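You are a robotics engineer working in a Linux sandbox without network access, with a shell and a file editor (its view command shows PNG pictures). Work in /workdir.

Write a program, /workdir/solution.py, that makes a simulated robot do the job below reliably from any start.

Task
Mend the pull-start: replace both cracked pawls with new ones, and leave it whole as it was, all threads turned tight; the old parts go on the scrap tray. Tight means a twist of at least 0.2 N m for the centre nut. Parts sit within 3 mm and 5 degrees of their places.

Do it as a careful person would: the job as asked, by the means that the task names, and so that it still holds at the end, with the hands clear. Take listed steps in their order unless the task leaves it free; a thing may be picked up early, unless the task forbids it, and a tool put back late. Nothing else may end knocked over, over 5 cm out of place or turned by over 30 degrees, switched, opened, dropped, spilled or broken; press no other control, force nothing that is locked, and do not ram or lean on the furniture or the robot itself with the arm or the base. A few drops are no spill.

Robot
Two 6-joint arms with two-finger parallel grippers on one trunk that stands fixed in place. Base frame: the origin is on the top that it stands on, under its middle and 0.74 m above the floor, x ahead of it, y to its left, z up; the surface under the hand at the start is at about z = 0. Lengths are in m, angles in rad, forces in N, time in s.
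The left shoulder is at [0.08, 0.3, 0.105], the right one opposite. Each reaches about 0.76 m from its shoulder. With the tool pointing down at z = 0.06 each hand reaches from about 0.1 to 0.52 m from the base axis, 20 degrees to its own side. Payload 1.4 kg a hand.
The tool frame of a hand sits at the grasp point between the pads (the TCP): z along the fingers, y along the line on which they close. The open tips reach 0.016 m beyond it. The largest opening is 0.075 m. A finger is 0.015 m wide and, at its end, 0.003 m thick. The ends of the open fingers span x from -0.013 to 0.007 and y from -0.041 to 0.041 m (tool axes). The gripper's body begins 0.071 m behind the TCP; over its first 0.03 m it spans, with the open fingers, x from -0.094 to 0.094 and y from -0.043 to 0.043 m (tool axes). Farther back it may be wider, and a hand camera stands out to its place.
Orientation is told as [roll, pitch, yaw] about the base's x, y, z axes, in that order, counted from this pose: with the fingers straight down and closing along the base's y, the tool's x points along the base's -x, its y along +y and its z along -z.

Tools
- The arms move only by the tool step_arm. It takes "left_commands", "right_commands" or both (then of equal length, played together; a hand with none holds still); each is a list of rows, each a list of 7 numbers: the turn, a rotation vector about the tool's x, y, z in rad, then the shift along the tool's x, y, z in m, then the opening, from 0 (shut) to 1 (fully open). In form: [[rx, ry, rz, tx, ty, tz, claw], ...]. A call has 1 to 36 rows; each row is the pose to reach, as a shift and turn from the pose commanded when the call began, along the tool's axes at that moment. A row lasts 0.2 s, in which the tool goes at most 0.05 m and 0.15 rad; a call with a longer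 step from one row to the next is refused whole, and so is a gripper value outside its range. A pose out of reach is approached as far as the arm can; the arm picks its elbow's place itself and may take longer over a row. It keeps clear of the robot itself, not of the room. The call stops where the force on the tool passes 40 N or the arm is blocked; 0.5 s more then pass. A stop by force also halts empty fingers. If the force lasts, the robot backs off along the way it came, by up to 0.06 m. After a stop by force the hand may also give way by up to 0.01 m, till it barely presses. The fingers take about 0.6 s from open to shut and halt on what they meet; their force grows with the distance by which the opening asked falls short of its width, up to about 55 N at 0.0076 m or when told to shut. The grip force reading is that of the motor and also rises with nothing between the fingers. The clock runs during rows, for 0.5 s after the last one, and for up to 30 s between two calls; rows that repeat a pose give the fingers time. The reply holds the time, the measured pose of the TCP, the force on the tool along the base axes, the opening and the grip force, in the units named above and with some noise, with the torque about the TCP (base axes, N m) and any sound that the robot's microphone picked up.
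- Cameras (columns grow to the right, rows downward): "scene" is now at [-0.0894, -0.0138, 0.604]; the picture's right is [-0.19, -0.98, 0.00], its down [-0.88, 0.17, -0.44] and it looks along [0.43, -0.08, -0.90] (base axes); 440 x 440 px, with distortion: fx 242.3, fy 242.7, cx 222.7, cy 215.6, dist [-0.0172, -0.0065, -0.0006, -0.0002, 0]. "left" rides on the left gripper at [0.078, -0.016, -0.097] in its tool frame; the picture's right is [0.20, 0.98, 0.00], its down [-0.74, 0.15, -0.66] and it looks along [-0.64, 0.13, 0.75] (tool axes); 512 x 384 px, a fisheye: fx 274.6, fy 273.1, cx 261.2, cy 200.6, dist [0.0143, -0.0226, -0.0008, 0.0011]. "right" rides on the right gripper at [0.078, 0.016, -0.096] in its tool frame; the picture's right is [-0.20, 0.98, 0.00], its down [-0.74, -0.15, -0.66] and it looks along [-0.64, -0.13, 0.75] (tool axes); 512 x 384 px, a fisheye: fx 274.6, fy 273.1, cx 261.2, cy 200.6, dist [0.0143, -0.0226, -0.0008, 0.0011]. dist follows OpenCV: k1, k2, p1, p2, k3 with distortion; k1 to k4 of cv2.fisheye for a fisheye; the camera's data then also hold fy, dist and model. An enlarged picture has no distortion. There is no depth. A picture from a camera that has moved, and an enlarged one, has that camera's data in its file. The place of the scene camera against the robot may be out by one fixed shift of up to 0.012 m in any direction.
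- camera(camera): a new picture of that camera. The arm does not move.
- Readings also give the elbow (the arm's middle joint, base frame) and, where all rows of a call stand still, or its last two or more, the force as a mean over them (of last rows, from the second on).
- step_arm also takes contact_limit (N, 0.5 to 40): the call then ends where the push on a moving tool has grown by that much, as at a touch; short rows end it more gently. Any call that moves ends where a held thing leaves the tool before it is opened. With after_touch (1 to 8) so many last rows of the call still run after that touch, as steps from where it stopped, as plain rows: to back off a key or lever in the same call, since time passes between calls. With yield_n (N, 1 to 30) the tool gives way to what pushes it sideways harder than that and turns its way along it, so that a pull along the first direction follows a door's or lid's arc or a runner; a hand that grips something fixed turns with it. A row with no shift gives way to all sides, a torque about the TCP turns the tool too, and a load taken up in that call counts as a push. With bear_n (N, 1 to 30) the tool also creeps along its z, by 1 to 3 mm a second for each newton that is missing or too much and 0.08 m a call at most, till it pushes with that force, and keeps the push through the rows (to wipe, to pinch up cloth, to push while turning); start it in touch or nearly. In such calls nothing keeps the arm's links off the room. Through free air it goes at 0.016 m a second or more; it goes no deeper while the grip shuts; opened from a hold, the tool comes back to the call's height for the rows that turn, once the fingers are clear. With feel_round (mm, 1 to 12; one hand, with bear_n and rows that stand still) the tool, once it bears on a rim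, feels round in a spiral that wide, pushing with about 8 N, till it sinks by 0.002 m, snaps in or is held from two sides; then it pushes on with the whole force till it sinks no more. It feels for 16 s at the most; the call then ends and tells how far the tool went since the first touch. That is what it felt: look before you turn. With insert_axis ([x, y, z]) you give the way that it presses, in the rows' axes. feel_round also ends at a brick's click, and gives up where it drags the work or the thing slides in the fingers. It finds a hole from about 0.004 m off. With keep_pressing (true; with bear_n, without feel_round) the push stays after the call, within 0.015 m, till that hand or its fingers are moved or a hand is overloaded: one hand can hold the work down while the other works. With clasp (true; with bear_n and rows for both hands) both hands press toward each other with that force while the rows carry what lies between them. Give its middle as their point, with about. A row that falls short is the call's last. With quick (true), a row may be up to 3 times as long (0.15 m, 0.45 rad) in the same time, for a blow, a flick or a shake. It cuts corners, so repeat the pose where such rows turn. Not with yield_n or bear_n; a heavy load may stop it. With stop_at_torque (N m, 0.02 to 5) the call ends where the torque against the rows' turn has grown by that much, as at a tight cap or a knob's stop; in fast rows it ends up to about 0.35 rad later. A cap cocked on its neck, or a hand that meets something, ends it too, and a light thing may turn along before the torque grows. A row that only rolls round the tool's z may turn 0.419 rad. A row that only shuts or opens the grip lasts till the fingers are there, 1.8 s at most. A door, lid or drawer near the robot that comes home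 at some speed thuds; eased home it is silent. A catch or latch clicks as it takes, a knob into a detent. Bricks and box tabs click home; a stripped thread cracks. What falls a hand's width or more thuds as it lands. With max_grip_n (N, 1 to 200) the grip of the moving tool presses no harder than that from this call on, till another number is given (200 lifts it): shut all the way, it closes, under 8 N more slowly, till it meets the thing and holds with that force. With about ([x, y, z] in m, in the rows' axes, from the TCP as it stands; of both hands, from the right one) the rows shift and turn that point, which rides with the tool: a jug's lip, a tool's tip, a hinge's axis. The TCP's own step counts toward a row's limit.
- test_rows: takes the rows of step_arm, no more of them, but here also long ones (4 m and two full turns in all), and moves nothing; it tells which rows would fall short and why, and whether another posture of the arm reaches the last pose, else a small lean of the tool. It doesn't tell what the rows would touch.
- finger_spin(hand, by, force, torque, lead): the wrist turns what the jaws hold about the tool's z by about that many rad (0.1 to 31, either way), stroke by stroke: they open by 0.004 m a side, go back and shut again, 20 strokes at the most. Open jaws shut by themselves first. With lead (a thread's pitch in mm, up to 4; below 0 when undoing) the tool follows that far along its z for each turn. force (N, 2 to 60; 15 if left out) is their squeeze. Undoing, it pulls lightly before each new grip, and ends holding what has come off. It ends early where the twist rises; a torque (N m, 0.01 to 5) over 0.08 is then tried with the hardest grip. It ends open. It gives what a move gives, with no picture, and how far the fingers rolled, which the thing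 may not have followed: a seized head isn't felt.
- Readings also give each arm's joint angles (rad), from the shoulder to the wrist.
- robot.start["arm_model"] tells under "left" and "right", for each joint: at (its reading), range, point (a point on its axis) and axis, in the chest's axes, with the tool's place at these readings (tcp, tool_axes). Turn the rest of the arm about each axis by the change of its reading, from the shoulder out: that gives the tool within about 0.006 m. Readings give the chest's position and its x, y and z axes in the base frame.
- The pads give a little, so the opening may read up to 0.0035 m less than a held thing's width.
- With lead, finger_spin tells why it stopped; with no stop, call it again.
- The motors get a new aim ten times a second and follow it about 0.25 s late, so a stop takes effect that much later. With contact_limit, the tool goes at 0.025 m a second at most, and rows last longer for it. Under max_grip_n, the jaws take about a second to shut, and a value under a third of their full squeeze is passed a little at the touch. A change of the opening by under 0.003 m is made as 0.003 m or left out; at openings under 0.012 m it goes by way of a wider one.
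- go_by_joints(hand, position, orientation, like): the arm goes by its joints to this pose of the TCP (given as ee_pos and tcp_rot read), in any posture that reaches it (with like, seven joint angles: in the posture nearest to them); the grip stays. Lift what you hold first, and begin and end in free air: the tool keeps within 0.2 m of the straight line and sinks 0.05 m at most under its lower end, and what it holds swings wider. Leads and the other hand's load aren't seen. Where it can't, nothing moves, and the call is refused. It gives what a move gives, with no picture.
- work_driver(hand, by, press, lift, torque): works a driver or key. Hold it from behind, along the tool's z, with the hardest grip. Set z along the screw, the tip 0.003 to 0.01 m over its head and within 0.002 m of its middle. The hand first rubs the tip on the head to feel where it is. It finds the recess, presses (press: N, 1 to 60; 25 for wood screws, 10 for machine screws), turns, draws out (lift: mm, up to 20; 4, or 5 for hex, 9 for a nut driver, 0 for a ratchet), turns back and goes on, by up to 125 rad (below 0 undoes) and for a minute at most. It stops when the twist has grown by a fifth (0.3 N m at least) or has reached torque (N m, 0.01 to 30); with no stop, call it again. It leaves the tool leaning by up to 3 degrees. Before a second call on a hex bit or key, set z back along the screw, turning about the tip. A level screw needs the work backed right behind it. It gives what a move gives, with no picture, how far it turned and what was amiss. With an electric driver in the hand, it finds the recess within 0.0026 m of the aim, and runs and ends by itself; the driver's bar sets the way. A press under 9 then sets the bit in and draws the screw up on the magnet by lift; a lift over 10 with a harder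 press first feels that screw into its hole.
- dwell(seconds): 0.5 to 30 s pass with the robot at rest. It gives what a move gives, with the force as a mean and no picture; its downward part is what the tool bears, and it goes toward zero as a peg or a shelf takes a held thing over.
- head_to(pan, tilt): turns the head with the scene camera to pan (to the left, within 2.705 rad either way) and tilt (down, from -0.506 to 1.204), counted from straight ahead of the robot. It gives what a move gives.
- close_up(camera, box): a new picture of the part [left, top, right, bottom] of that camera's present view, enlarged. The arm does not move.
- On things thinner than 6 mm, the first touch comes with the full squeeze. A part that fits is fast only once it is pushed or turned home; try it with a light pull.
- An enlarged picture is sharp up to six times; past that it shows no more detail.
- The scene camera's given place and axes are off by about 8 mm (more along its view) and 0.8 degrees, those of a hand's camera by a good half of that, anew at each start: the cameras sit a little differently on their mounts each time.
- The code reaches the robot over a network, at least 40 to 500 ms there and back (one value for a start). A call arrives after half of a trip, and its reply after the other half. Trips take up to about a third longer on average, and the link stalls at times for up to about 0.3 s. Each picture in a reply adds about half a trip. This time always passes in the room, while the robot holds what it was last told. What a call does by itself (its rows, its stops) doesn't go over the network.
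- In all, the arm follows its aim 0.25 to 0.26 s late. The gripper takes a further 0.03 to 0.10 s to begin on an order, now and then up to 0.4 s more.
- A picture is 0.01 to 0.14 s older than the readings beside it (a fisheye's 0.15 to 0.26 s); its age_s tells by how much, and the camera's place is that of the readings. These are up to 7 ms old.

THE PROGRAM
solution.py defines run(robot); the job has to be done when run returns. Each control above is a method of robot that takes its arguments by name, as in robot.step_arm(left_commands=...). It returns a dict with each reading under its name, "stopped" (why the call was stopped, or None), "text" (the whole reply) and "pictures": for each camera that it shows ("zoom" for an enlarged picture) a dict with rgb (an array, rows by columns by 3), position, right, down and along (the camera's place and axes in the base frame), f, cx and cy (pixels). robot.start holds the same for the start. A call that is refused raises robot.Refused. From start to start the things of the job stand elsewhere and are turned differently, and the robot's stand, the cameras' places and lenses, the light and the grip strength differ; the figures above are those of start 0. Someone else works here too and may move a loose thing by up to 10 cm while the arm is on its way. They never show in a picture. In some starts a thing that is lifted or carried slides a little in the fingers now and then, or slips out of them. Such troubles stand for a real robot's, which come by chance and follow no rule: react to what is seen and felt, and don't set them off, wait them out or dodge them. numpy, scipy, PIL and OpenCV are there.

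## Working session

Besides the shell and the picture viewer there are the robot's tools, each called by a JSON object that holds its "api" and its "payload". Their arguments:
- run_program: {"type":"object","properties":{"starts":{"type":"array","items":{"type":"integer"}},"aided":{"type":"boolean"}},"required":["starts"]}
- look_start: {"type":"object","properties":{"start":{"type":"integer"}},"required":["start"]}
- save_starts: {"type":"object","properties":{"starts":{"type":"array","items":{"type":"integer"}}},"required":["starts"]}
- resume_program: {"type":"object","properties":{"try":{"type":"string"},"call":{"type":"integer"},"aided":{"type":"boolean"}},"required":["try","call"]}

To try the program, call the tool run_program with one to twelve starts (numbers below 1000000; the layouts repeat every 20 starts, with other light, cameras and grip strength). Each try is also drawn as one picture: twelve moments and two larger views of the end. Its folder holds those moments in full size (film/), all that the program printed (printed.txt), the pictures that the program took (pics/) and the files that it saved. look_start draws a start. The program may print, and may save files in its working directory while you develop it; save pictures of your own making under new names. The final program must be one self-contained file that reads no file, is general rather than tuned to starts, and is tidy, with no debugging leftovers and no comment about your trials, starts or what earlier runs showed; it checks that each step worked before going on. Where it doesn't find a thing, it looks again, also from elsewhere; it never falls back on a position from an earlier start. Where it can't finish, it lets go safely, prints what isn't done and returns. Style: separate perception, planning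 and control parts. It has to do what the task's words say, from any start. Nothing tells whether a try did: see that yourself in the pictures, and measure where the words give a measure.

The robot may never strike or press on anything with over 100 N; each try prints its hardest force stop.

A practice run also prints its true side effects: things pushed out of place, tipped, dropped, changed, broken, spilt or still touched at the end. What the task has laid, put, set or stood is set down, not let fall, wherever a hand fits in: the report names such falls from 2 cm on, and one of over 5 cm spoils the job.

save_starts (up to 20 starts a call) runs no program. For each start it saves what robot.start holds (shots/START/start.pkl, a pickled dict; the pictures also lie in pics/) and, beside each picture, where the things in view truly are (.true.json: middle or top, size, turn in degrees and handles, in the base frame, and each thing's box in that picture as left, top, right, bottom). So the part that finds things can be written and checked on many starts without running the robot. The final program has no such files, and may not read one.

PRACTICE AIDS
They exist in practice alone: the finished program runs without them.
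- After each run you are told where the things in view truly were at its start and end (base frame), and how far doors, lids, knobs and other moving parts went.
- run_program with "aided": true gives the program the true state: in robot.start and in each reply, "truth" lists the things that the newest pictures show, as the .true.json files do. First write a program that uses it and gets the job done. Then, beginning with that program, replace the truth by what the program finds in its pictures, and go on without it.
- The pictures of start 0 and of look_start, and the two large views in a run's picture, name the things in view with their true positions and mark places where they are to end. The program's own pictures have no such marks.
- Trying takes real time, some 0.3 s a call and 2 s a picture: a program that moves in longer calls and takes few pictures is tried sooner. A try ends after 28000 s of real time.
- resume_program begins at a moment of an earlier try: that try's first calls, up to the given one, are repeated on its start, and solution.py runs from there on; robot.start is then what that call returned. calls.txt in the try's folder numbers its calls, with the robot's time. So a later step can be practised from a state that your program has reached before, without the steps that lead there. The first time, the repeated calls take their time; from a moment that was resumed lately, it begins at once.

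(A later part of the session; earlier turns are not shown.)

```bash
cd /workdir; cat src/50_eyes.py
```

```text
# ---------------------------------------------------------------------------------------------
# Perception: looking with the head and with the hands
# ---------------------------------------------------------------------------------------------

SURE = 0.6                         # the share of an outline that has to agree with the picture
CLEAR = 0.9                        # a share that leaves no doubt about which way up a thing lies
LEANING = 8 * DEG                  # a thing that is tilted less is taken to lie level


def blobs(mask, least):
    """The pixels (column, row) of each connected patch, the largest first."""
    labels, count = ndimage.label(mask)
    sizes = np.bincount(labels.ravel(), minlength=count + 1)
    order = [n for n in np.argsort(-sizes) if n and sizes[n] >= least]
    return [np.argwhere(labels == n)[:, ::-1] for n in order[:12]]


def is_green(view):
    r, g, b = np.moveaxis(view.rgb, -1, 0)
    return (g - b > 0.3 * g) & (g - r > 0.12 * g) & (g > 25)


def grounded(view, bench, kind, guess):
    """The guess, slid along the line of sight till it rests on something."""
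    middle = kind.outline.middle
    pixel, point = view.pixels(middle, guess), carry(guess, middle)
    if kind.name in LOOSE_ON_STUD:
        higher = view.on_level(pixel, LOOSE_ON_STUD[kind.name][2, 3] + middle[2])
        if bench.on_stud(higher):
            return flat(*(higher - middle))
    for _ in range(4):
        pose = bench.resting(kind, point, yaw_of(guess))
        centre = carry(pose, middle)
        point = point + (view.on_level(pixel, centre[2]) - centre) * [1, 1, 0]
    return pose


def touching(view, bench, kind, pose):
    """A tumbled thing's pose, slid along the line of sight till its lowest corner is on the floor."""
    sight = carry(pose, kind.core) - view.pose[:3, 3]
    for _ in range(2):
        corner = lowest_corner(kind, pose)
        pose = shift(*(sight / sight[2] * (bench.floor(corner)[0] - corner[2]))) @ pose
    return pose


def fit_resting(view, kind, guess, hidden):
    """The fit of a thing that lies about as guessed."""
    tilt = 3 if tilt_of(guess) > LEANING else 0.2
    spin = 10 if kind.outline.period else 0.1
    height = 0.3 if view.pose[2, 3] > 0.4 else 3       # from afar a thing's size says little about its height
    return kind.outline.match(view, guess, spread([tilt, tilt, spin], [5, 5, height]), hidden=hidden)


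def fit_tumbled(view, kind, guess, hidden):
    """The fit of a thing that lies about there in any attitude, told as upright as its kind allows."""
    fit, middle = kind.wire.find(view, levelled(guess, kind.outline.middle), hidden), kind.outline.middle
    pose = min((fit.pose @ turned_about(middle, ALONG * roll) for roll in np.arange(0, 6, kind.same_after)), key=tilt_of)
    if not kind.outline.period:
        pose = shift(*pose[:3, 3]) @ turn_between(UP, pose[:3, 2])
    note("   tumbled", kind.name, round(fit.support, 2), round(tilt_of(fit.pose) / DEG), carry(fit.pose, middle) / MM)  # DEV
    record("wire", name=kind.name, guess=guess, pose=fit.pose, support=fit.support)  # DEV
    return fit._replace(pose=pose)


class Camera:
    """Takes whole and enlarged pictures."""

    def __init__(self, robot, name):
        self.robot, self.name = robot, name
        self.whole = View(robot.start["pictures"][name])

    def take(self):
        self.whole = View(self.robot.camera(camera=self.name)["pictures"][self.name])
        return self.whole

    def enlarge(self, point, radius):
        """A close-up round a point of the last whole picture."""
        size = self.whole.size
        half = np.clip(radius / MM * self.whole.pixels_per_mm(shift(*point)), size[0] / 12, size[1] / 2 - 1)
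        middle = np.clip(self.whole.pixels(np.array(point)), half, size - half)
        box = [int(value) for value in np.r_[middle - half, middle + half]]
        view = View(self.robot.close_up(camera=self.name, box=box)["pictures"]["zoom"])
        view.pose = self.whole.pose @ inverse(self.whole.told_pose) @ view.told_pose
        record("view", name=self.name, view=pack(view))  # DEV
        return view

    def hidden(self):
        return None

    def scan(self, bench, kind, tiles, radius, known):
        """Yields the poses of things of a kind within the tiles, but the known ones; level ones come first."""
        hidden, glimpses, known = self.hidden(), [], list(known)

        def is_new(pose):
            return all(apart(pose @ shift(*kind.core), other @ shift(*kind.core)) > 0.012 for other in known)

        def glimpse():
            for tile in tiles:
                view = self.whole if kind is TRAY else self.enlarge(tile[:3, 3], radius + 0.02)
                for guess in kind.outline.search(view, tile, radius, hidden):
                    glimpses.append((view, grounded(view, bench, kind, guess)))
                    yield glimpses[-1]

        for fitter, candidates, enough in ((fit_resting, glimpse(), SURE), (fit_tumbled, glimpses, SURE + 0.1)):
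            for view, guess in candidates:
                if not is_new(guess) or fitter(view, kind, guess, hidden).support < 0.7 * enough:
                    continue
                close = self.enlarge(guess[:3, 3], kind.outline.radius + 0.015)
                fit = fitter(close, kind, guess, hidden)
                pose = fit.pose if fitter is fit_resting else touching(close, bench, kind, fit.pose)
                note("scan", self.name, kind.name, fitter.__name__, dm(to_twist(pose)), round(fit.support, 2))  # DEV
                if fit.support > enough and is_new(pose):
                    known.append(pose)
                    yield pose
            if kind.wire is None:
                return


class Head(Camera):
    """The scene camera, whose pose is put right by the rim."""

    def __init__(self, robot):
        super().__init__(robot, "scene")
        self.error = np.eye(4)

    def take(self):
        view = super().take()
        view.pose = view.told_pose @ self.error
        return view

    def find_housing(self):
        """The pose of the housing, level and with its foot on the table's plane."""
        view = self.take()
        patches = blobs(ndimage.binary_closing(is_green(view), iterations=2), 60)
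        for patch in patches[:4]:
            points = view.on_level(patch, Rim.height)[:, :2]
            low, high = points.min(0), points.max(0)
            if not 0.11 < (high - low).max() < 0.24:
                continue
            close = self.enlarge(np.r_[(low + high) / 2, Rim.height], 0.115)
            fit = self._fit_rim(close, (low + high) / 2)
            if fit.support > 0.6:
                housing = flat(*fit.pose[:2, 3], 0, yaw_of(fit.pose))
                self.error = inverse(close.told_pose) @ housing @ inverse(fit.pose) @ close.pose
                view.pose = view.told_pose @ self.error
                return housing
        return None

    def angles(self):
        """Yields at once, and then after each of two turns of the head, to see from elsewhere."""
        yield
        for pan, tilt in ((-0.3, 1.1), (0.15, 1.0)):
            self.robot.head_to(pan=pan, tilt=tilt)
            yield

    def find(self, bench, kind, near, known):
        """Yields the poses of things of a kind, other than the known ones, starting near a pose."""
        self.take()
        tiles = [bench.board @ shift(x, y, BOARD_TOP) for x in (-0.13, 0.09) for y in (-0.26, 0, 0.26)]
        return self.scan(bench, kind, sorted(tiles, key=lambda tile: apart(tile, near)), 0.14, known)

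    @staticmethod
    def _fit_rim(view, middle):
        points = view.on_level(np.argwhere(is_green(view))[:, ::-1], Rim.height)[:, :2]
        for width in (0.03, 0.015, 0.008, 0.005):
            offsets = points - middle
            miss = np.linalg.norm(offsets, axis=1) - (Rim.inner + Rim.outer) / 2
            near = np.abs(miss) < width
            if near.sum() < 50:
                return Fit()
            middle = middle + np.linalg.lstsq(unit(offsets[near]), miss[near], rcond=None)[0]
        lugs = ((points - middle) @ [1, 1j])[(miss > 0.008) & (miss < 0.025)]
        third = np.angle(np.sum(unit(lugs[:, None]) ** 3)) / 3
        fits = [RIM.fit(view, flat(*middle, 0, third + k * 120 * DEG), spread(1.5, 12), (8, 5, 3, 2))
                for k in range(3)]
        # Of the three lugs, the first is the one with the green rope guide beyond it.
        guide = [sample(view.shade("green"), view.pixels([[[0.096, 0, 0.028]]], fit.pose)).item() for fit in fits]
        return fits[int(np.argmax(guide))]


class Hand(Camera):
    """An arm's camera.  Each whole picture that shows the rim corrects the arm's calibration."""

    def __init__(self, arm, bench):
        super().__init__(arm.robot, arm.side)
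        self.arm, self.bench, self.housing = arm, bench, bench.housing
        self.calibrated = False

    def hidden(self):
        return behind_fingers(self.whole.pose @ inverse(self.arm.mount), self.arm.opening, self.whole.pose[:3, 3])

    def find_fingers(self, view, reach):
        """Measures where the camera sits on the hand; false if the fingers are not made out."""
        view.pose, fingers = self.arm.mount, Fingers(self.arm.opening)
        fit = fingers.fit(view, fingers.slide(view, np.eye(4), reach), spread(0.3, 5), (6, 4, 3, 2), np.eye(4))
        note("fingers", self.name, dm(to_twist(fit.pose)), round(fit.support, 2))  # DEV
        if fit.support > SURE:
            self.arm.mount = inverse(fit.pose) @ self.arm.mount
        return fit.support > SURE

    def look(self):
        """A whole picture; true if the rim in it has put the arm's pose right."""
        arm, view = self.arm, self.take()
        view.pose = arm.pose @ arm.mount
        seen = self._sight_rim(view)
        view.pose = arm.pose @ arm.mount
        record("view", name=self.name, view=pack(view), joints=arm.joints, opening=arm.opening, mount=arm.mount, seen=seen)  # DEV
        return seen

    def locate(self, thing):
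        """Sees just where a thing lies that should be near the fingers."""
        if not self.look() and thing.carrier is self.housing:
            raise Lost(self.housing)
        kind, hidden = thing.kind, self.hidden()
        view = self.enlarge(thing.middle, kind.outline.radius + 18 * MM)
        guesses = kind.outline.search(view, levelled(thing.pose, kind.outline.middle), 18 * MM, hidden)[:3]
        if thing.carrier is None:
            guesses = [grounded(view, self.bench, kind, guess) for guess in guesses]
        best = max((fit_resting(view, kind, guess, hidden) for guess in guesses),
                   key=lambda fit: fit.support, default=Fit())
        if guesses: note("locate", kind.name, dm(to_twist(inverse(thing.pose) @ best.pose)), round(best.support, 2))  # DEV
        record("fit", what="locate", name=kind.name, guess=thing.pose, pose=best.pose, support=best.support, housing=self.housing.pose)  # DEV
        if kind.wire and (best.support < (CLEAR if kind is NEW_PAWL else SURE) or tilt_of(thing.pose) > 3 * LEANING):
            other = max((fit_tumbled(view, kind, guess, hidden) for guess in guesses[:1] + [thing.pose]),
                        key=lambda fit: fit.support)
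            if other.support > SURE and (best.support < SURE or tilt_of(inverse(best.pose) @ other.pose) > 2 * LEANING):
                best = other
        if best.support < SURE:
            raise Lost(thing)
        self.bench.put(thing, best.pose)
        if thing.carrier is None and kind is not TRAY:
            thing.settle(self._sight_floor(thing), None)

    def measure_held(self, part):
        """Sees, after a look, how the part sits between the pads; false if it is not made out."""
        outline, hidden = part.kind.outline, self.hidden()
        view = self.enlarge(part.middle, outline.radius + 10 * MM)
        square = turn(UP * (0 if outline.period else yaw_of(inverse(part.local) @ POINTING_DOWN)))
        expected = part.pose @ square
        fits = []
        for pitch in np.array([0, 12, -12, 25, -25]) * DEG:
            start = expected @ turn([0, pitch, 0])
            for pose in (start, outline.slide(view, start, 7 * view.pixels_per_mm(start), hidden)):
                fits.append(outline.match(view, pose, spread([0.7, 6, 0.7], [3, 0.5, 3]), start, hidden, 2.5))
            fit = max(fits, key=lambda fit: fit.support)
            if fit.support > 0.8:
                break
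        note("held", part.kind.name, len(fits), dm(to_twist(inverse(expected) @ fit.pose)), round(fit.support, 2))  # DEV
        record("fit", what="held", name=part.kind.name, guess=expected, pose=fit.pose, support=fit.support, housing=self.housing.pose)  # DEV
        if fit.support > SURE:
            part.settle(fit.pose @ inverse(square), self.arm)
        return fit.support > SURE

    def _sight_floor(self, part):
        """Puts the arm's height right by a part that lies on the bench; returns the part's pose as it then is."""
        arm, pose, point = self.arm, part.pose, lowest_corner(part.kind, part.pose)
        miss, tool = self.bench.floor(point)[0] - point[2], arm.pose
        if abs(miss) > 8 * MM or abs(self.bench.inside_board(point)[0]) < 0.008:
            return pose
        to_tool = twist_map(inverse(tool) @ shift(*point))
        arm.calibration.sighted(arm.joints, raised(tool, miss),
                                to_tool @ np.diag(spread(20, [200, 200, 0.8]) ** 2) @ to_tool.T)
        note("   floor", round(miss / MM, 1), dm(to_twist(inverse(tool) @ arm.pose)))  # DEV
        return arm.pose @ inverse(tool) @ pose

    def _sight_rim(self, view):
        arm, housing = self.arm, self.housing.pose
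        tool, hidden = arm.pose, self.hidden()
        if self.housing.touched and self.calibrated and apart(tool, housing) > 0.1:
            return False
        to_housing = twist_map(inverse(housing) @ tool)
        doubt = np.sqrt(np.diag(to_housing @ arm.calibration.doubt(arm.joints) @ to_housing.T))
        if self.housing.touched:
            doubt = np.hypot(doubt, spread([0, 0, 4], [3, 3, 0]))
        unsure = 3 * doubt[3:].max() / MM * view.pixels_per_mm(housing)
        start = housing
        if unsure > 4:
            start = RIM.slide(view, housing, min(unsure, 45), hidden)
        reaches, doubt = (9, 6, 4, 2.5, 1.5) if unsure > 8 else (5, 3, 1.5), 2 * doubt + spread(0.2, 1)
        fit = RIM.fit(view, start, doubt, reaches, housing, hidden, noise=0.5)
        if self.housing.touched:
            turned = RIM.fit(view, RIM.spin(view, fit.pose, 58 * DEG, hidden), doubt, (5, 3, 1.5), None, hidden, 0.5)
            note("   spin", len(fit.pixels), len(turned.pixels), round(yaw_of(inverse(fit.pose) @ turned.pose) / DEG, 1))  # DEV
            fit = turned if len(turned.pixels) > len(fit.pixels) + 7 else fit
        note("rim", self.name, round(unsure, 1), len(fit.pixels), round(fit.support, 2), dm(to_twist(inverse(tool) @ housing @ inverse(fit.pose) @ tool)))  # DEV
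        if len(fit.pixels) < 50 or fit.support < 0.7:
            return False
        if self.housing.touched:
            axis = carry(fit.pose, (0, 0, Rim.height))
            housing = self.housing.pose = flat(*axis[:2], 0, yaw_of(fit.pose))
            self.housing.touched = False
        to_tool = np.linalg.inv(to_housing)
        cover = to_tool @ np.linalg.inv(fit.information + np.diag(spread(20, 100) ** -2.0)) @ to_tool.T
        arm.calibration.sighted(arm.joints, housing @ inverse(fit.pose) @ tool,
                                cover + np.diag(spread(0.05, 0.05) ** 2))
        record("sighting", side=self.name, joints=arm.joints, tool=housing @ inverse(fit.pose) @ tool, cover=cover)  # DEV
        return True
```

```bash
cd /workdir; cat src/60_planner.py
```

```text
# ---------------------------------------------------------------------------------------------
# Planning: where parts may go, and which hand takes them there in which grip
# ---------------------------------------------------------------------------------------------

HOVER = 27 * MM                    # how high over its grip a hand looks at a part
PLAY = 11 * MM                     # by how much the fingers open wider than a part


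class Seat:
    """A part's place on the housing, which it reaches down a pin or the stud."""

    def __init__(self, bench, local, post_top):
        self.carrier, self.local, self.post_top = bench.housing, local, post_top

    @property
    def pose(self):
        return self.carrier.pose @ self.local

    def poses(self, part):
        return [self.pose]

    def holds(self, part):
        miss = inverse(self.pose) @ part.pose
        askew = abs(yaw_of(miss)) if part.kind.outline.period else 0
        return (apart(miss, np.eye(4)) < 4 * MM and abs(miss[2, 3]) < 3.5 * MM
                and askew < 3 * DEG and tilt_of(miss) < 4 * DEG)


class TrayFloor:
    """The two halves of the scrap tray."""

    def __init__(self, bench):
        self.bench, self.carrier = bench, bench.tray

    def poses(self, part):
        tray = levelled(self.carrier.pose, np.zeros(3))
        others = [thing.pose for thing in self.bench.things if thing.carrier is self.carrier and thing is not part]
        spots = [tray @ shift(x, 0, TRAY_FLOOR) for x in (-24 * MM, 24 * MM)]
        free = [spot for spot in spots if all(apart(spot, other) > 0.03 for other in others)]
        return [spot @ turn(UP * yaw) for spot in free or spots for yaw in TURN[::15]]

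    def holds(self, part):
        return part.carrier is self.carrier


class Clearing:
    """Free spots on the board, those near a favourite point first."""

    def __init__(self, bench, favourite):
        self.bench, self.favourite, self.carrier = bench, shift(*favourite), None

    def spots(self, part):
        bench, room = self.bench, part.kind.outline.radius + 0.02
        terrain = bench.terrain(room, without=part)
        grid = np.stack(np.meshgrid(np.arange(-0.1, 0.19, 0.015), np.arange(-0.33, 0.34, 0.015), BOARD_TOP), -1)
        points = carry(bench.board, grid.reshape(-1, 3))
        points = points[terrain.under(points) < BOARD_TOP + MM]
        spots = []
        for point in sorted(points, key=lambda point: apart(shift(*point), self.favourite)):
            if bench.inside_board(point)[0] > room - 0.01 and all(apart(shift(*point), spot) > 0.04 for spot in spots):
                spots.append(shift(*point))
                yield spots[-1]

    def poses(self, part):
        return [spot @ turn(UP * yaw) for spot in islice(self.spots(part), 1) for yaw in TURN[::20]]

    def holds(self, part):
        return part.carrier is None


def level_grips(kind):
    """The tool's poses in the axes of a part that lies level, each with its lean."""
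    yaws = (0, np.pi) if kind.outline.period else TURN[::15]
    return [(raised(flat(*kind.grip, yaw), 6.5 * MM * abs(np.sin(lean))) @ POINTING_DOWN
             @ turn(ACROSS * lean) @ shift(z=-TIP), lean) for lean in np.array([0, 10, -10, 20, -20]) * DEG for yaw in yaws]


def righting_grips(part, most):
    """Ways to turn a part toward upright about the line on which the pads close.

    Yields the tool's poses in the part's axes (from a deep grip to a shallow one), the width between
    the pads, the turned part's pose over the origin, and a worth that is 1 for a hand that stays upright.
    """
    kind, up = part.kind, part.pose[2, :3]
    if kind.outline.period:
        sizes = np.ptp(kind.outline.corners, axis=0)
        lines = [(way * axis, size) for axis, size in zip(np.eye(3), sizes) for way in (1, -1)]
    else:
        lines = [(turn(UP * angle)[:3, 0], kind.width) for angle in TURN[::5]]
    for line, width in lines:
        start = unit(up - (up @ line) * line)
        needed = np.arctan2(np.cross(start, UP) @ line, start[2])
        stands_it_on_end = kind.outline.period and abs(line[1]) > 0.5 and abs(needed) > most + 25 * DEG
        if abs(up @ line) > 0.6 or most and (abs(line[2]) > 0.5 or stands_it_on_end):
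            continue
        angle = np.clip(needed, -most, most)
        offsets = (0, -8, 7) if kind.outline.period and not line[0] else (0,)
        new_up = carry(turn(line * angle), start)
        laid = pose_of(np.stack([np.cross(line, new_up), line, new_up])) @ shift(*-kind.core)
        laid = raised(laid, -lowest_corner(kind, laid)[2])
        for lean in angle / 2 + np.array([0, 5, -5, 12, -12, 20, -20, 30, -30]) * DEG:
            back = carry(turn(line * lean), start)
            tool = pose_of(np.stack([np.cross(back, line), line, -back], 1), kind.core)
            worth = (np.cos(max(abs(lean), abs(lean - angle))) * (1 - (up @ line) ** 2)) ** 2
            yield [shift(offset * MM) @ tool @ shift(z=depth * MM - TIP) for offset in offsets
                   for depth in (4, 2.5, 1)], width, laid, worth


Leg = namedtuple("Leg", "ease hand grip width stop final", defaults=(-1.0, None, None, None, None, False))


class Planner:
    """Rates grips by how far the joints stay from their limits, and joins them into legs."""
    AMPLE, FAIR = 0.3, 0.13

    def __init__(self, bench, hands):
        self.bench, self.hands = bench, hands
        self.middle = Clearing(bench, (bench.board[0, 3] - 0.05, 0, 0))

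    def ease(self, hand, tool, width, terrain):
        """The joints' margin at a grip, or -1 where the hand has no room."""
        if terrain.clearance(carry(tool, hand_points(width + PLAY))) < 0:
            return -1.0
        margin = hand.arm.margin(raised(tool, HOVER))
        return min(margin, self.AMPLE) - 0.02 * abs(hand.arm.roll(tool))

    @staticmethod
    def lying(part):
        """The pose by which a part is gripped."""
        return part.pose if tilt_of(part.pose) > LEANING else levelled(part.pose, part.kind.grip)

    def leg(self, part, destination, at_work):
        """How to take a part to its destination, or else to a spot from which it can get there."""
        terrain, best = self.bench.terrain(2 * MM, without=part), Leg()
        if tilt_of(part.pose) <= LEANING:
            best = self._carrying(part, destination, terrain, at_work)
        for most in np.array([70, 55, 0]) * DEG:
            if best.ease < 0:
                best = self._righting(part, most, terrain)
        if best.ease < 0:
            raise Trouble(f"no hand has room and reach for the {part.kind.name}")
        return best

    def release_pose(self, hand, part, poses):
        """Of these poses of a held part, the one that the hand reaches best as it holds it, or None."""
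        terrain = self.bench.terrain(2 * MM, without=part)
        eases = [self.ease(hand, pose @ inverse(part.local), part.width, terrain) for pose in poses]
        return poses[int(np.argmax(eases))] if max(eases, default=-1) > -0.05 else None

    # -- Parts that lie level

    def _carrying(self, part, destination, terrain, at_work):
        kind, goals = part.kind, destination.poses(part)
        grips, leans = zip(*level_grips(kind))

        def rate(poses):
            return np.array([[[self.ease(hand, pose @ grip, kind.width, terrain) for grip in grips]
                              for hand in self.hands] for pose in poses]) - 0.35 * np.abs(leans)

        def choose(eases, stops, final):
            stop, hand, grip = np.unravel_index(np.argmax(eases), eases.shape)
            return Leg(eases.max(), self.hands[hand], grips[grip], kind.width, stops[stop], final)

        if not goals:
            raise Trouble(f"there is no place for the {kind.name}")
        here, there = rate([self.lying(part)])[0], rate(goals)
        here[[hand is not at_work for hand in self.hands]] -= 0.02
        here *= [0.5 ** part.misses(part.pose @ grip) for grip in grips]
        if isinstance(destination, Seat) and kind.outline.period:        # best with the pawl's hole in view
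            there *= [0.1 if grip[0, 0] > 0 else 1 for grip in grips]
        best = choose(np.minimum(here, there), goals, True)
        for spot in islice(self.middle.spots(part), 4):
            if best.ease > self.FAIR:
                break
            stops = [spot @ turn(UP * yaw) for yaw in TURN[::10]]
            between = rate(stops)
            onward = np.minimum(between, there.max(0)).max((1, 2))
            relay = choose(np.minimum(np.minimum(here, between), onward[:, None, None]), stops, False)
            if relay.ease > best.ease + 0.03:
                best = relay
        return best

    # -- Parts that lean or have tumbled

    def _righting(self, part, most, terrain):
        """How to lay a part on a free spot, turned toward upright by no more than the given angle."""
        picks = []
        for grips, width, laid, worth in righting_grips(part, most):
            roomy = (grip for grip in grips if terrain.clearance(carry(part.pose @ grip, hand_points(width + PLAY))) > 0)
            for grip in islice(roomy, 1):
                worth *= 0.5 ** part.misses(part.pose @ grip)
                picks += [(Leg(worth * self.ease(hand, part.pose @ grip, width, terrain), hand, grip, width, laid), worth)
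                          for hand in self.hands]
        best, spots = Leg(), list(islice(self.middle.spots(part), 3))
        for pick, worth in sorted(picks, key=lambda pair: -pair[0].ease)[:20]:
            for stop in (spot @ turn(UP * yaw) @ pick.stop for spot in spots for yaw in TURN[::10]):
                if pick.ease > max(best.ease, 0):
                    ease = min(pick.ease, worth * self.ease(pick.hand, stop @ pick.grip, pick.width, terrain))
                    best = pick._replace(ease=ease, stop=stop) if ease > best.ease else best
        return best

    # -- Getting there

    def way(self, arm, goal, part=None, opening=None):
        """Joint angles to the goal that pass over whatever is in between, and no higher than need be."""
        terrain = self.bench.terrain(8 * MM, without=part)
        terrain.heights = terrain.heights.clip(BOARD_TOP + 0.024)    # loose things may have been moved
        points = hand_points(arm.opening if opening is None else max(arm.opening, opening))
        if part is not None:
            points = np.vstack([points, carry(part.local, part.body())])
        poses = [arm.calibration.pose(joints) for joints in [arm.joints] + arm.route(goal, 0.8)]
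        if apart(poses[0], goal) < 6 * MM and len(poses) < 4:
            return arm.route(goal)
        needs = []
        for start, end in zip(poses, poses[1:]):
            between = [blend(start, end, share) for share in (0, 0.33, 0.67, 1)]
            needs.append(max(pose[2, 3] - terrain.clearance(carry(pose, points)) for pose in between) + 6 * MM)
        needs = np.minimum(ndimage.maximum_filter1d(needs + needs[-1:], 3, mode="nearest"), 0.2)
        route = [arm.joints]
        for number, (pose, need) in enumerate(zip(poses, needs)):
            lift = max(need - pose[2, 3], 0) if need < 0.2 else 0
            if number or lift:
                route += arm.route(raised(pose, lift), 1.0 if number else 0.4, route[-1])
            if lift and number in (0, len(poses) - 1):
                route.append(route[-1])
        return route[1:] + arm.route(goal, 0.5, route[-1])
```

```bash
cd /workdir; cat src/70_handler.py
```

```text
# ---------------------------------------------------------------------------------------------
# Control: taking parts, setting them down and seating them
# ---------------------------------------------------------------------------------------------

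class Handler:
    """Brings parts to their destinations with either hand, and finds them again when they are lost."""
    GRIP_FORCE = 30

    def __init__(self, head, arms, bench):
        self.head, self.bench = head, bench
        self.hands = [Hand(arm, bench) for arm in arms]
        self.planner = Planner(bench, self.hands)
        self.at_work = None            # the hand that is over the bench
        self.helper = None             # the hand that holds the housing for it

    # -- Getting about

    def load(self, hand):
        return next((thing for thing in self.bench.things if thing.carrier is hand.arm), None)

    def travel(self, hand, goal, opening=None):
        part = self.load(hand)
        done = hand.arm.follow(self.planner.way(hand.arm, goal, part, opening), opening)
        self.check_hold(hand)
        if not done:
            raise Hindered(f"the {hand.name} arm was stopped on its way")

    def check_hold(self, hand):
        part = self.load(hand)
        if part is not None and hand.arm.opening < part.width - 4.5 * MM:
            print(f"The {part.kind.name} slipped out of the {hand.name} hand.")
            self.bench.put_down(part)
            self.bench.housing.touched |= part.carrier is self.bench.housing
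            hand.arm.follow(hand.arm.route(raised(hand.arm.pose, 0.015)), part.width + PLAY)
            raise Lost(part)

    def park(self):
        """Sets down or lets go of what the hands hold, and takes them back to their own sides."""
        while self.at_work is not None:
            hand = self.at_work
            if self.load(hand) is not None:
                self.set_aside(hand, self.load(hand))
            elif hand.arm.squeezes:
                hand.arm.set_opening(hand.arm.opening + PLAY)
            self.travel(hand, parking_pose(hand.arm))
            self.at_work, self.helper = self.helper, None

    def use(self, hand):
        """Gives the bench over to this hand."""
        if self.at_work is not hand:
            self.park()
            self.at_work = hand
        if not hand.calibrated:
            self.calibrate(hand)

    def calibrate(self, hand):
        """Starts afresh, with looks at the fingers and at the rim from several sides."""
        arm, housing = hand.arm, self.bench.housing
        side = np.sign(arm.foot[1, 3])
        for attempt in range(3):
            arm.calibration = Calibration(arm.linkage)
            x, y = housing.pose[:2, 3]
            spot = shift(x - 0.02 - 0.01 * attempt, y + side * 0.18, 0.125)
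            self.travel(hand, spot @ turn(UP * -side * (55 + 8 * attempt) * DEG) @ POINTING_DOWN, 0.045)
            self.survey_housing()
            housing.touched = False
            found = hand.find_fingers(hand.take(), 22)
            if not (found and hand.find_fingers(hand.enlarge((0, 0, 4 * MM), 0.04), 12) and hand.look()):
                continue
            distance, sightings = apart(arm.foot, housing.pose), 0
            spot = arm.foot @ turn(UP * arm.bearing(housing.pose)) @ shift(min(distance, 0.36), 0, 0.113)
            for roll in np.array([1, 0, -1]) * (90 if distance < 0.38 else 55) * DEG:
                self.travel(hand, spot @ turn(UP * roll) @ POINTING_DOWN)
                sightings += hand.look()
            if sightings >= 2:
                hand.calibrated = True
                return
        raise Trouble(f"the {hand.name} hand does not make out its fingers and the housing")

    # -- Finding things

    def survey_housing(self):
        """Checks with the head whether the housing has been moved."""
        housing, pose = self.bench.housing, self.head.find_housing()
        if pose is not None: note("survey", dm(to_twist(inverse(housing.pose) @ pose))[2:5], housing.touched)  # DEV
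        if pose is not None and np.abs(to_twist(inverse(pose) @ housing.pose) / spread(2.5, 4)).max() > 1:
            housing.pose, housing.touched = pose, True
        return pose is not None

    def find_again(self, thing):
        """Clears the head's view and searches the bench; a hand that has lost the housing is calibrated anew."""
        housing, loser = self.bench.housing, self.at_work
        self.park()
        if thing is housing:
            if not any(self.survey_housing() for _ in self.head.angles()):
                raise Trouble("the housing is not to be found")
            for hand in self.hands:
                hand.calibrated &= hand is not loser
            return
        pose = next(self.sightings(thing), None)
        if pose is None:
            raise Trouble(f"the {thing.kind.name} is not to be found")
        self.bench.put(thing, pose)

    def sightings(self, thing):
        """Yields where a lost thing is seen: by the head from several angles, then by a hand from two sides."""
        bench, near = self.bench, thing.pose
        known = [other.pose for other in bench.things if other is not thing and other.kind is thing.kind]
        for _ in self.head.angles():
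            self.survey_housing()
            yield from self.head.find(bench, thing.kind, near, known)
        for hand in sorted(self.hands, key=lambda hand: apart(hand.arm.foot, near)):
            for roll in (-70 * DEG, 70 * DEG):
                tool = flat(*near[:2, 3], 0.115, hand.arm.bearing(near) + roll) @ POINTING_DOWN
                if self.planner.ease(hand, tool, FULL_OPENING, bench.terrain(2 * MM)) > -0.15:
                    self.use(hand)
                    self.travel(hand, tool, FULL_OPENING)
                    hand.look()
                    yield from hand.scan(bench, thing.kind, [levelled(near, thing.kind.core)], 0.08, known)

    def persist(self, action, tries):
        """Repeats an action till it tells that it is done, getting over what goes wrong on the way."""
        lost, reason = None, "it did not succeed"
        for _ in range(tries):
            try:
                if lost is not None:
                    self.find_again(lost)
                    lost = None
                if action():
                    return
            except Lost as trouble:
                lost, reason = trouble.thing, trouble
                note("LOST", lost.kind.name if hasattr(lost, "kind") else "housing")  # DEV
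            except Hindered as trouble:
                reason = trouble
                note("HINDERED", trouble)  # DEV
        raise Trouble(f"after several tries, {reason}")

    # -- Moving parts

    def bring(self, part, destination):
        """Moves a part, leg by leg, till it is seen to lie at its destination."""
        def one_leg():
            if isinstance(part.carrier, Arm):
                self.deliver(self.at_work, part, destination)
            elif not destination.holds(part):
                leg = self.planner.leg(part, destination, self.at_work)
                note("leg", part.kind.name, leg.hand.name, round(leg.ease, 2), leg.final, dm(to_twist(leg.grip @ POINTING_DOWN))[:3], dm(to_twist(leg.stop))[2:])  # DEV
                if self.take(part, leg):
                    self.deliver(leg.hand, part, destination, None if leg.final else leg.stop)
            return not isinstance(part.carrier, Arm) and destination.holds(part)
        self.persist(one_leg, 10)

    def take(self, part, leg):
        """Picks a part up; false if it lies otherwise than was planned for, or is missed."""
        hand, arm = leg.hand, leg.hand.arm
        self.use(hand)
        planned = self.planner.lying(part)
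        self.travel(hand, withdrawn(planned @ leg.grip, HOVER), leg.width + PLAY)
        hand.locate(part)
        pose, part.width = self.planner.lying(part), leg.width
        if np.abs(to_twist(inverse(planned) @ pose) / spread(8, 8)).max() > 1:
            return False
        goal = pose @ leg.grip
        route = arm.route(withdrawn(goal, 0.6 * HOVER), 0.5)
        if not arm.follow(route + arm.route(goal, 0.3, route[-1])) or arm.pose[2, 3] > goal[2, 3] + 4 * MM:
            return self.miss(hand, part)
        arm.home_in(goal, 1.2 * MM)
        arm.set_opening(0, max_grip_n=self.GRIP_FORCE)
        on_housing = part.carrier is self.bench.housing
        self.bench.housing.touched |= on_housing
        note("grip", part.kind.name, round(arm.opening / MM, 1), dm(to_twist(inverse(arm.pose) @ goal)))  # DEV
        if not -3.5 * MM < arm.opening - leg.width < 1.5 * MM:
            return self.miss(hand, part)
        self.hold(part, leg)
        if on_housing:
            top = STUD_TOP if self.bench.on_stud(part.middle) else PIN_TOP
            rise = max(top + 7 * MM - lowest_corner(part.kind, part.pose)[2], 5 * MM)
            arm.follow(arm.route(raised(arm.pose, rise), 0.15), free=False)
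            self.check_hold(hand)
            hand.look()
        return True

    def miss(self, hand, part):
        """Gives up a grip that has not taken the part, so that another is tried next."""
        part.missed.append(hand.arm.pose)
        self.let_go(hand, part)
        return False

    @staticmethod
    def hold(part, leg):
        """Notes that the pads have centred the part between them and squared it up."""
        arm, core = leg.hand.arm, part.kind.core
        local = inverse(arm.pose) @ part.pose
        squared = turn_between(local[:3, :3] @ leg.grip[:3, 1], ACROSS) @ pose_of(local[:3, :3])
        part.local, part.carrier = shift(*carry(local, core) * [1, 0, 1]) @ squared @ shift(*-core), arm

    def let_go(self, hand, part):
        arm = hand.arm
        arm.set_opening(part.width + PLAY)
        arm.move(withdrawn(arm.pose, HOVER), pace=0.4)

    def release(self, hand, part):
        """Lets go of a part that rests on something, and looks at how it lies."""
        self.bench.put_down(part)
        self.let_go(hand, part)
        hand.locate(part)

    def deliver(self, hand, part, destination, relay=None):
        """Sets a held part down at the relay pose or its destination, or failing that nearby."""
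        if relay is None and isinstance(destination, Seat):
            done = self.seat(hand, part, destination)
        elif relay is None:
            done = self.set_down(hand, part, lambda: destination.poses(part), destination.carrier)
        else:
            done = self.set_down(hand, part, lambda: [relay])
        if not done:
            self.set_aside(hand, part)

    def set_aside(self, hand, part):
        """Sets a held part down on a free spot nearby, level if the hand can reach that."""
        for spot in islice(Clearing(self.bench, part.middle).spots(part), 8):
            as_held = pose_of(part.pose[:3, :3], spot[:3, 3])
            as_held = raised(as_held, BOARD_TOP - lowest_corner(part.kind, as_held)[2])
            for poses in ([spot @ turn(UP * yaw) for yaw in TURN[::10]], [as_held]):
                if self.set_down(hand, part, lambda: poses):
                    return
        raise Trouble(f"there is no place to set the {part.kind.name} down")

    def set_down(self, hand, part, poses, tray=None):
        """Lowers a held part onto one of the poses and lets go; false if none is reached or free."""
        arm = hand.arm
        goal = self.planner.release_pose(hand, part, poses())
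        if goal is not None and tray is not None:
            self.travel(hand, raised(goal @ inverse(part.local), HOVER + 3 * MM))
            hand.locate(tray)
            goal = self.planner.release_pose(hand, part, poses())
        if goal is None:
            return False
        tool = goal @ inverse(part.local)
        self.travel(hand, raised(tool, HOVER + 3 * MM))
        rest = arm.lower(raised(tool, -1.5 * MM))
        note("down", part.kind.name, round(rest / MM, 1), arm.force)  # DEV
        self.check_hold(hand)
        if rest > 8 * MM:
            arm.move(raised(tool, HOVER))
            return False
        self.release(hand, part)
        return True

    def seat(self, hand, part, seat):
        """Threads a held part onto its pin or the stud; false if it has to be gripped anew."""
        arm = hand.arm
        for offset in np.array([(0, 0), (1, 0), (-1, 0), (0, 1), (0, -1)]) * 1.3 * MM:
            if not self.line_up(hand, part, seat):
                return False
            heading = yaw_of(arm.pose @ POINTING_DOWN)
            tool = shift(*carry(turn(UP * heading), (*offset, 0))) @ seat.pose @ inverse(part.local)
            entry = seat.post_top - seat.pose[2, 3]
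            arm.home_in(raised(tool, entry + 3 * MM), 0.4 * MM)
            self.bench.housing.touched = True
            stages = [entry - 9 * MM, -2.5 * MM] if entry > 9 * MM else [-2.5 * MM]
            went_on = all(arm.lower(raised(tool, height), 0.1) < 5.5 * MM for height in stages)
            note("seated", part.kind.name, went_on, dm(to_twist(inverse(arm.pose) @ tool)), arm.force)  # DEV
            self.check_hold(hand)
            if went_on:
                self.release(hand, part)
                return True
            arm.move(raised(tool, entry + 6 * MM), pace=0.2)
        return False

    def line_up(self, hand, part, seat):
        """Holds the part over its seat and measures both; false if the part sits badly in the fingers."""
        for _ in range(3):
            if self.planner.release_pose(hand, part, [seat.pose]) is None:
                return False
            above = raised(seat.pose, seat.post_top + 7 * MM - seat.pose[2, 3])
            self.travel(hand, above @ inverse(part.local))
            if not hand.look():
                raise Lost(self.bench.housing)
            if not hand.measure_held(part):
                return False
            miss = inverse(seat.pose) @ part.pose
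            if apart(miss, np.eye(4)) < 4 * MM and tilt_of(miss) < 3 * DEG:
                return True
        return False


def withdrawn(tool, distance):
    """The tool's pose when it has risen by this much, as steeply as it can along its pads."""
    return shift(*distance * unit(UP - tool[2, 1] * tool[:3, 1])) @ tool


def parking_pose(arm):
    return arm.foot @ shift(0.25, 0, 0.21) @ POINTING_DOWN @ turn([0, -30 * DEG, 0])
```

```bash
cd /workdir; cat src/80_nut.py src/90_job.py; cat exp/chaos.py dev/build.py
```

```text
# ---------------------------------------------------------------------------------------------
# Control: turning the centre nut
# ---------------------------------------------------------------------------------------------

class NutTurner:
    """Turns the nut on its stud in strokes of the wrist, following the thread and the housing.

    Angles count counterclockwise from above, which is the way that undoes the nut.
    """
    SWING = 115 * DEG              # the wrist's roll to either side
    SHORT_SWING = 20 * DEG         # the same beside the hand that holds the housing
    FAST, SLOW = 0.38, 0.05        # rad a row
    SHUT, OPEN = NUT.width - 5 * MM, NUT.width + 15 * MM
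    PRESS = 7                      # N; starts the thread, and keeps the loose housing from sliding
    TIGHT = 0.42                   # N m; the wrist's own friction makes up to 0.12 of this reading

    def __init__(self, handler):
        self.handler, self.bench = handler, handler.bench
        self.nut, self.housing = self.bench.nut, self.bench.housing
        self.hand = None

    @property
    def height(self):
        return self.nut.pose[2, 3]

    @property
    def nut_on_stud(self):
        return self.nut.carrier is self.housing and self.bench.on_stud(self.nut.pose[:3, 3])

    def tool(self, roll, height):
        """The tool's pose on the nut, when the nut's foot is at this height."""
        housing = self.housing.pose
        return flat(*housing[:2, 3], height + NUT.grip[2] + TIP, self.hand.arm.bearing(housing) + roll) @ POINTING_DOWN

    def sweep(self, start, end, height, rise, step):
        """Aims for a roll about the stud that begins and ends gently."""
        arm, rows = self.hand.arm, int(abs(end - start) / step) + 2
        shares = np.r_[(np.arange(rows - 1) + 0.5) / (rows - 1), 1]
        route = [arm.solve(self.tool(start + share * (end - start), height + share * rise)) for share in shares]
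        if any(joints is None for joints in route):
            raise Trouble("the nut is out of reach")
        return arm.led(route)[0]

    def ready(self, roll):
        """Brings the open fingers of the nearer hand round the nut at this roll."""
        handler = self.handler
        if handler.helper is None:
            self.hand = min(handler.hands, key=lambda hand: apart(hand.arm.foot, self.housing.pose))
            handler.use(self.hand)
        arm = self.hand.arm
        if np.linalg.norm((arm.pose - self.tool(roll, self.height))[:3, 3]) > 9 * MM:
            handler.travel(self.hand, raised(self.tool(roll, self.height), 0.02), self.OPEN)
            self.measure()
            arm.move(self.tool(roll, self.height), pace=0.3)
        else:
            aims = [arm.joints + arm.neutral] * 2 + self.sweep(arm.roll(arm.pose), roll, self.height, 0, self.FAST)
            arm.play(aims + aims[-1:], [self.OPEN / FULL_OPENING] * (len(aims) + 1), quick=True)
        self.measure()
        arm.home_in(self.tool(roll, self.height), 1.5 * MM)

    def measure(self):
        """Sees where the housing has crept to, and how high the nut is on the stud."""
        if not self.hand.look():
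            raise Lost(self.housing)
        view = self.hand.enlarge(self.nut.middle, 0.025)
        for height in np.r_[self.height, np.linspace(NUT_SEAT[2, 3], STUD_TOP, 5)]:
            fit = NUT.outline.match(view, raised(self.housing.pose, height), spread(0.3, [0.3, 0.3, 3]),
                                    hidden=self.hand.hidden(), first_reach=2.5)
            note("   nut at", dm(to_twist(inverse(self.housing.pose) @ fit.pose))[[0, 1, 3, 4, 5]], round(self.height / MM, 2), round(fit.support, 2), "housing", dm(to_twist(inverse(self.bench.board) @ self.housing.pose))[2:5])  # DEV
            record("fit", what="nut", name="nut", guess=self.nut.pose, pose=fit.pose, support=fit.support, housing=self.housing.pose)  # DEV
            if fit.support > SURE:
                miss = fit.pose[2, 3] - self.height
                self.nut.local = shift(z=self.height + miss * (0.5 if abs(miss) < 0.5 * MM else 1))
                return
        raise Lost(self.nut)

    def grip(self, opening):
        self.housing.touched = True
        self.hand.arm.set_opening(opening, max_grip_n=200)
        if self.hand.arm.opening < NUT.width - 3.5 * MM:
            raise Lost(self.nut)

    def roll(self, start, end, step, press=0.0, rest=1):
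        """Turns the gripped nut from one roll of the wrist to another, along its thread."""
        arm, rise = self.hand.arm, PITCH * (end - start) / (2 * np.pi)
        aims = [arm.joints + arm.neutral] * (2 if press else 0) + self.sweep(start, end, self.height, rise, step)
        done = arm.play(list(np.array(aims + aims[-1:] * rest) + arm.pressing(press)), quick=True)
        note("roll", round(start / DEG), round(end / DEG), done, "at", round(arm.roll(arm.pose) / DEG), "F", arm.force, "M", arm.moment, round(arm.opening / MM, 1), arm.reply["stopped"])  # DEV
        if not done:
            raise Hindered("a turn of the nut was stopped")
        self.nut.local = shift(z=max(self.height + rise, NUT_SEAT[2, 3] - 0.5 * MM))

    # -- Undoing

    def undo(self):
        """One stroke outward; true when the nut has come off."""
        if not self.nut_on_stud:
            return True
        self.ready(-self.SWING)
        self.grip(self.SHUT)
        self.roll(-self.SWING, self.SWING, self.FAST, self.PRESS)
        if self.height < THREAD_START[2, 3] or not self.comes_off():
            return False
        arm = self.hand.arm
        self.nut.settle(flat(*carry(arm.pose, UP * TIP) - NUT.grip, yaw_of(arm.pose @ POINTING_DOWN)), arm)
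        arm.set_opening(0, max_grip_n=Handler.GRIP_FORCE)
        arm.follow(arm.route(raised(arm.pose, STUD_TOP + 7 * MM - self.height), 0.15), free=False)
        self.handler.check_hold(self.hand)
        self.hand.look()
        return True

    def comes_off(self):
        """Pulls lightly at the gripped nut and tells whether it follows."""
        arm = self.hand.arm
        arm.play([arm.joints + arm.neutral])
        before = arm.pose
        arm.play(arm.led([arm.solve(raised(before, 4 * MM))])[0] * 2)
        note("   pull", round((arm.pose[2, 3] - before[2, 3]) / MM, 1), arm.force)  # DEV
        return arm.pose[2, 3] - before[2, 3] > 1.5 * MM

    # -- Doing up

    def run_down(self):
        """One stroke inward; true when the nut is so near its seat that it might drag the housing round."""
        self.ready(self.SWING)
        angle = min(2 * self.SWING, 2 * np.pi * (self.height - NUT_SEAT[2, 3]) / PITCH)
        if angle < 40 * DEG:
            return True
        starting = self.height > THREAD_START[2, 3] - PITCH
        self.grip(self.SHUT)
        self.roll(self.SWING, self.SWING - angle, self.FAST * (0.5 if starting else 1), self.PRESS)
        return False

    def tighten(self):
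        """Twists the nut home against the other hand's hold; true when it is tight on a housing set straight."""
        middle, twists = self.hold_housing(), [0.0]
        for _ in range(10):
            roll = middle + self.SHORT_SWING
            self.ready(roll)
            self.grip(0)
            while roll > middle - self.SHORT_SWING + DEG and not self.is_tight(twists):
                end = max(roll - (4 if twists[-1] > 0.2 else 10) * DEG, middle - self.SHORT_SWING)
                self.roll(roll, end, self.SLOW, rest=5)
                roll, twists = end, twists + [self.hand.arm.moment[2]]
            if self.is_tight(twists):
                self.hand.arm.play([self.hand.arm.joints + self.hand.arm.neutral] * 2)
                self.handler.park()
                return not self.straighten_housing()
        return False

    def is_tight(self, twists):
        """Whether the twist has passed its mark, or stays well over what is asked while the hold gives."""
        return twists[-1] > self.TIGHT or min(twists[-4:]) > 0.8 * self.TIGHT

    def hold_housing(self):
        """Has the other hand hold the housing by a lug; returns the roll at which the hands keep clear."""
        handler = self.handler
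        handler.park()
        handler.survey_housing()
        self.hand, helper = sorted(handler.hands, key=lambda hand: apart(hand.arm.foot, self.housing.pose))
        arm = helper.arm
        handler.use(helper)
        lug = max(LUGS, key=lambda lug: arm.margin(self.housing.pose @ lug @ LUG_GRIP))
        handler.travel(helper, raised(self.housing.pose @ lug @ LUG_GRIP, 0.07), LUG_WIDTH + 14 * MM)
        helper.look()
        arm.move(raised(self.housing.pose @ lug @ LUG_GRIP, 0.03), pace=0.4)
        if not helper.look():
            raise Lost(self.housing)
        tool = self.housing.pose @ lug @ LUG_GRIP
        self.housing.touched = True
        if arm.lower(tool) > 5 * MM:
            raise Hindered("the fingers do not get round the housing's lug")
        arm.home_in(tool, MM)
        arm.set_opening(0, max_grip_n=40)
        note("lug", round(arm.opening / MM, 1), round(arm.margin(tool), 2), arm.force)  # DEV
        if abs(arm.opening - LUG_WIDTH) > 4 * MM:
            raise Hindered("the housing's lug was missed")
        handler.at_work, handler.helper = self.hand, helper
        across = yaw_of(self.housing.pose @ lug) + np.pi / 2 - self.hand.arm.bearing(self.housing.pose)
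        return wrap(2 * across) / 2

    def straighten_housing(self):
        """Turns the housing back by its tight nut if it has crept far round; true if it had."""
        self.handler.survey_housing()
        askew = np.clip(yaw_of(inverse(self.bench.board) @ self.housing.pose), -50 * DEG, 50 * DEG)
        note("askew", round(askew / DEG, 1))  # DEV
        if abs(askew) < 20 * DEG:
            return False
        self.ready(askew / 2)
        self.grip(0)
        self.roll(askew / 2, -askew / 2, self.SLOW)
        return True


# ---------------------------------------------------------------------------------------------
# Planning: the steps of the job
# ---------------------------------------------------------------------------------------------

class Job:
    """The steps in the leaflet's order."""

    def __init__(self, robot):
        self.head = Head(robot)
        self.arms = [Arm(robot, side) for side in ("left", "right")]
        self.bench = self.handler = self.turner = None

    def steps(self):
        return [("find the parts", self.take_stock),
                ("undo the centre nut", self.undo_nut),
                ("set the nut aside", lambda: self.set_aside(self.bench.nut)),
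                ("take the washer off", lambda: self.set_aside(self.bench.washer)),
                ("take the retainer off", lambda: self.set_aside(self.bench.retainer)),
                ("scrap the first cracked pawl", lambda: self.scrap(0)),
                ("scrap the second cracked pawl", lambda: self.scrap(1)),
                ("fit the first new pawl", lambda: self.fit(self.bench.new_pawls[0], PAWL_SEATS[1], PIN_TOP)),
                ("fit the second new pawl", lambda: self.fit(self.bench.new_pawls[1], PAWL_SEATS[0], PIN_TOP)),
                ("fit the retainer", lambda: self.fit(self.bench.retainer, RETAINER_SEAT, STUD_TOP)),
                ("fit the washer", lambda: self.fit(self.bench.washer, WASHER_SEAT, STUD_TOP)),
                ("start the nut", lambda: self.fit(self.bench.nut, THREAD_START, STUD_TOP)),
                ("run the nut down", self.run_nut_down),
                ("tighten the nut", lambda: self.handler.persist(self.turner.tighten, 5))]

    def take_stock(self):
        for arm in self.arms:
            route = arm.route(raised(arm.pose, 0.075) @ turn([0, -25 * DEG, 0]))
            arm.follow(route + arm.route(parking_pose(arm), since=route[-1]))
        for _ in self.head.angles():
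            pose = self.head.find_housing()
            if pose is None:
                continue
            bench = self.bench = Bench(pose)
            beside = pose @ shift(0, -0.2)
            trays = list(islice(self.head.find(bench, TRAY, beside, []), 1))
            pawls = list(islice(self.head.find(bench, NEW_PAWL, beside @ shift(-0.1), []), 2))
            if trays and len(pawls) == 2:
                bench.tray, bench.new_pawls = Thing(TRAY, trays[0]), [Thing(NEW_PAWL, pawl) for pawl in pawls]
                self.handler = Handler(self.head, self.arms, bench)
                self.turner = NutTurner(self.handler)
                return
        raise Trouble("the pull-start, the scrap tray and two new pawls are not all to be seen")

    def undo_nut(self):
        self.handler.persist(self.turner.undo, 20)

    def set_aside(self, part):
        self.handler.bring(part, Clearing(self.bench, carry(self.bench.board, (0.06, 0.17, 0))))

    def scrap(self, number):
        self.handler.bring(self.bench.old_pawls[number], TrayFloor(self.bench))

    def fit(self, part, local, post_top):
        self.handler.bring(part, Seat(self.bench, local, post_top))

    def run_nut_down(self):
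        def stroke():
            if not self.turner.nut_on_stud:
                self.fit(self.bench.nut, THREAD_START, STUD_TOP)
            return self.turner.run_down()
        self.handler.persist(stroke, 20)

    def clear_hands(self):
        def park():
            self.handler.park()
            return True
        if self.handler is not None:
            self.handler.persist(park, 3)


def run(robot):
    job = Job(robot)
    job, first = resumed(job, robot)  # DEV
    steps = job.steps()
    for number, (name, step) in enumerate(steps):
        if skip(job, number, first, name): continue  # DEV
        try:
            step()
        except Exception as trouble:
            import traceback; note(traceback.format_exc())  # DEV
            print(f"Could not {name}: {trouble}.")
            print("Not done: " + "; ".join(name for name, _ in steps[number:]) + ".")
            break
    else:
        print("Both pawls are replaced and the nut is tight.")
    try:
        job.clear_hands()
    except Exception as trouble:
        print(f"Could not take the hands clear: {trouble}.")
STOP_AFTER = 11
_travel = Handler.travel
DROPS = {}
def travel(self, hand, goal, opening=None):
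    global RNG
    if "RNG" not in globals(): RNG = np.random.default_rng(int(hand.arm.robot.start["pictures"]["scene"]["rgb"].sum()))
    part, arm = self.load(hand), hand.arm
    if part is not None and DROPS.get(id(part), 0) < 1 and part.width == part.kind.width and RNG.random() < (0.6 if part.kind is NEW_PAWL else 0.25):
        DROPS[id(part)] = DROPS.get(id(part), 0) + 1
        way = self.planner.way(arm, goal, part, opening)
        arm.follow(way[:max(int(min(RNG.uniform(0.3, 1.2), 1) * len(way)), 1)])
        provoke = RNG.random() < (0.8 if part.kind is NEW_PAWL else 0.4)
        if provoke:
            for way in RNG.permutation([1, -1]):
                tool = raised(arm.pose, 0.012) @ turned_about(UP * TIP, ALONG * way * 48 * DEG)
                if arm.margin(tool) > 0 and self.bench.terrain(2 * MM, without=part).clearance(carry(tool, hand_points(part.width + 0.03))) > 0:
                    arm.move(tool); break
        note("DROP", part.kind.name, provoke, part.middle / MM)
        arm.set_opening(part.width + 0.03); back = raised(arm.pose, 0.02); arm.move(back); arm.set_opening(0)
        self.check_hold(hand)
    return _travel(self, hand, goal, opening)
Handler.travel = travel
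"""build.py [experiment.py] | build.py --final"""
import sys,glob,re
def source(dev=True,upto='99'):
    parts=[open(f).read() for f in sorted(glob.glob('/workdir/src/*.py')) if f.split('/')[-1][:2]<=upto]
    if dev: parts.insert(1,open('/workdir/dev/devhead.py').read())
    s=''.join(parts)
    if not dev: s=''.join(l for l in s.splitlines(True) if not l.rstrip().endswith('# DEV'))
    return s
if __name__=='__main__':
    args=sys.argv[1:]
    if '--final' in args: s=source(False)
    else:
        s=source(); calls=0
        if '--resume' in args:
            i=args.index('--resume'); run,step=args[i+1],int(args[i+2]); del args[i:i+3]
            import pickle
            snap=[e for e in pickle.load(open(f'/workdir/runs/{run}/log.pkl','rb'))['log'] if e['kind']=='snapshot' and e['number']==step][0]
            s=s.replace('    job = Job(robot)\n','    job = None\n')+f"\nRESUME = ({step}, {snap['state']!r})\n"; calls=snap['call']; print('resume',run,'at call',calls)
        s+=''.join('\n\n'+open(f).read() for f in args)
        s+=f"""

_run = run
def run(robot):
    robot = Counting(robot, {calls})
    try:
        _run(robot)
    finally:
        note("== END call", robot.calls, "t", robot.t, time.strftime("%H:%M:%S"))
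        dump(robot)
"""
    compile(s,'solution.py','exec'); open('/workdir/solution.py','w').write(s); print(len(s.splitlines()),'lines')
```

```bash
cd /workdir; timeout 550 python3 dev/mock.py 0 4 2>&1 | tail -8; python3 dev/build.py exp/chaos.py
```

```text
Both pawls are replaced and the nut is tight.
0 sim 728 calls 263 cpu 19 wL0.26 rL0.29 cR0.15 cL0.18~ cR0.27 nL0.2~ nL0.2 nL0.28 rL0.29 wL0.26 nL0.23
Both pawls are replaced and the nut is tight.
4 sim 715 calls 258 cpu 23 wL0.23 rL0.23 cR0.15 cR0.12 nR0.23~ nL0.13 nR0.27~ nL0.26 rL0.23 wL0.23 nL0.23
2337 lines
```

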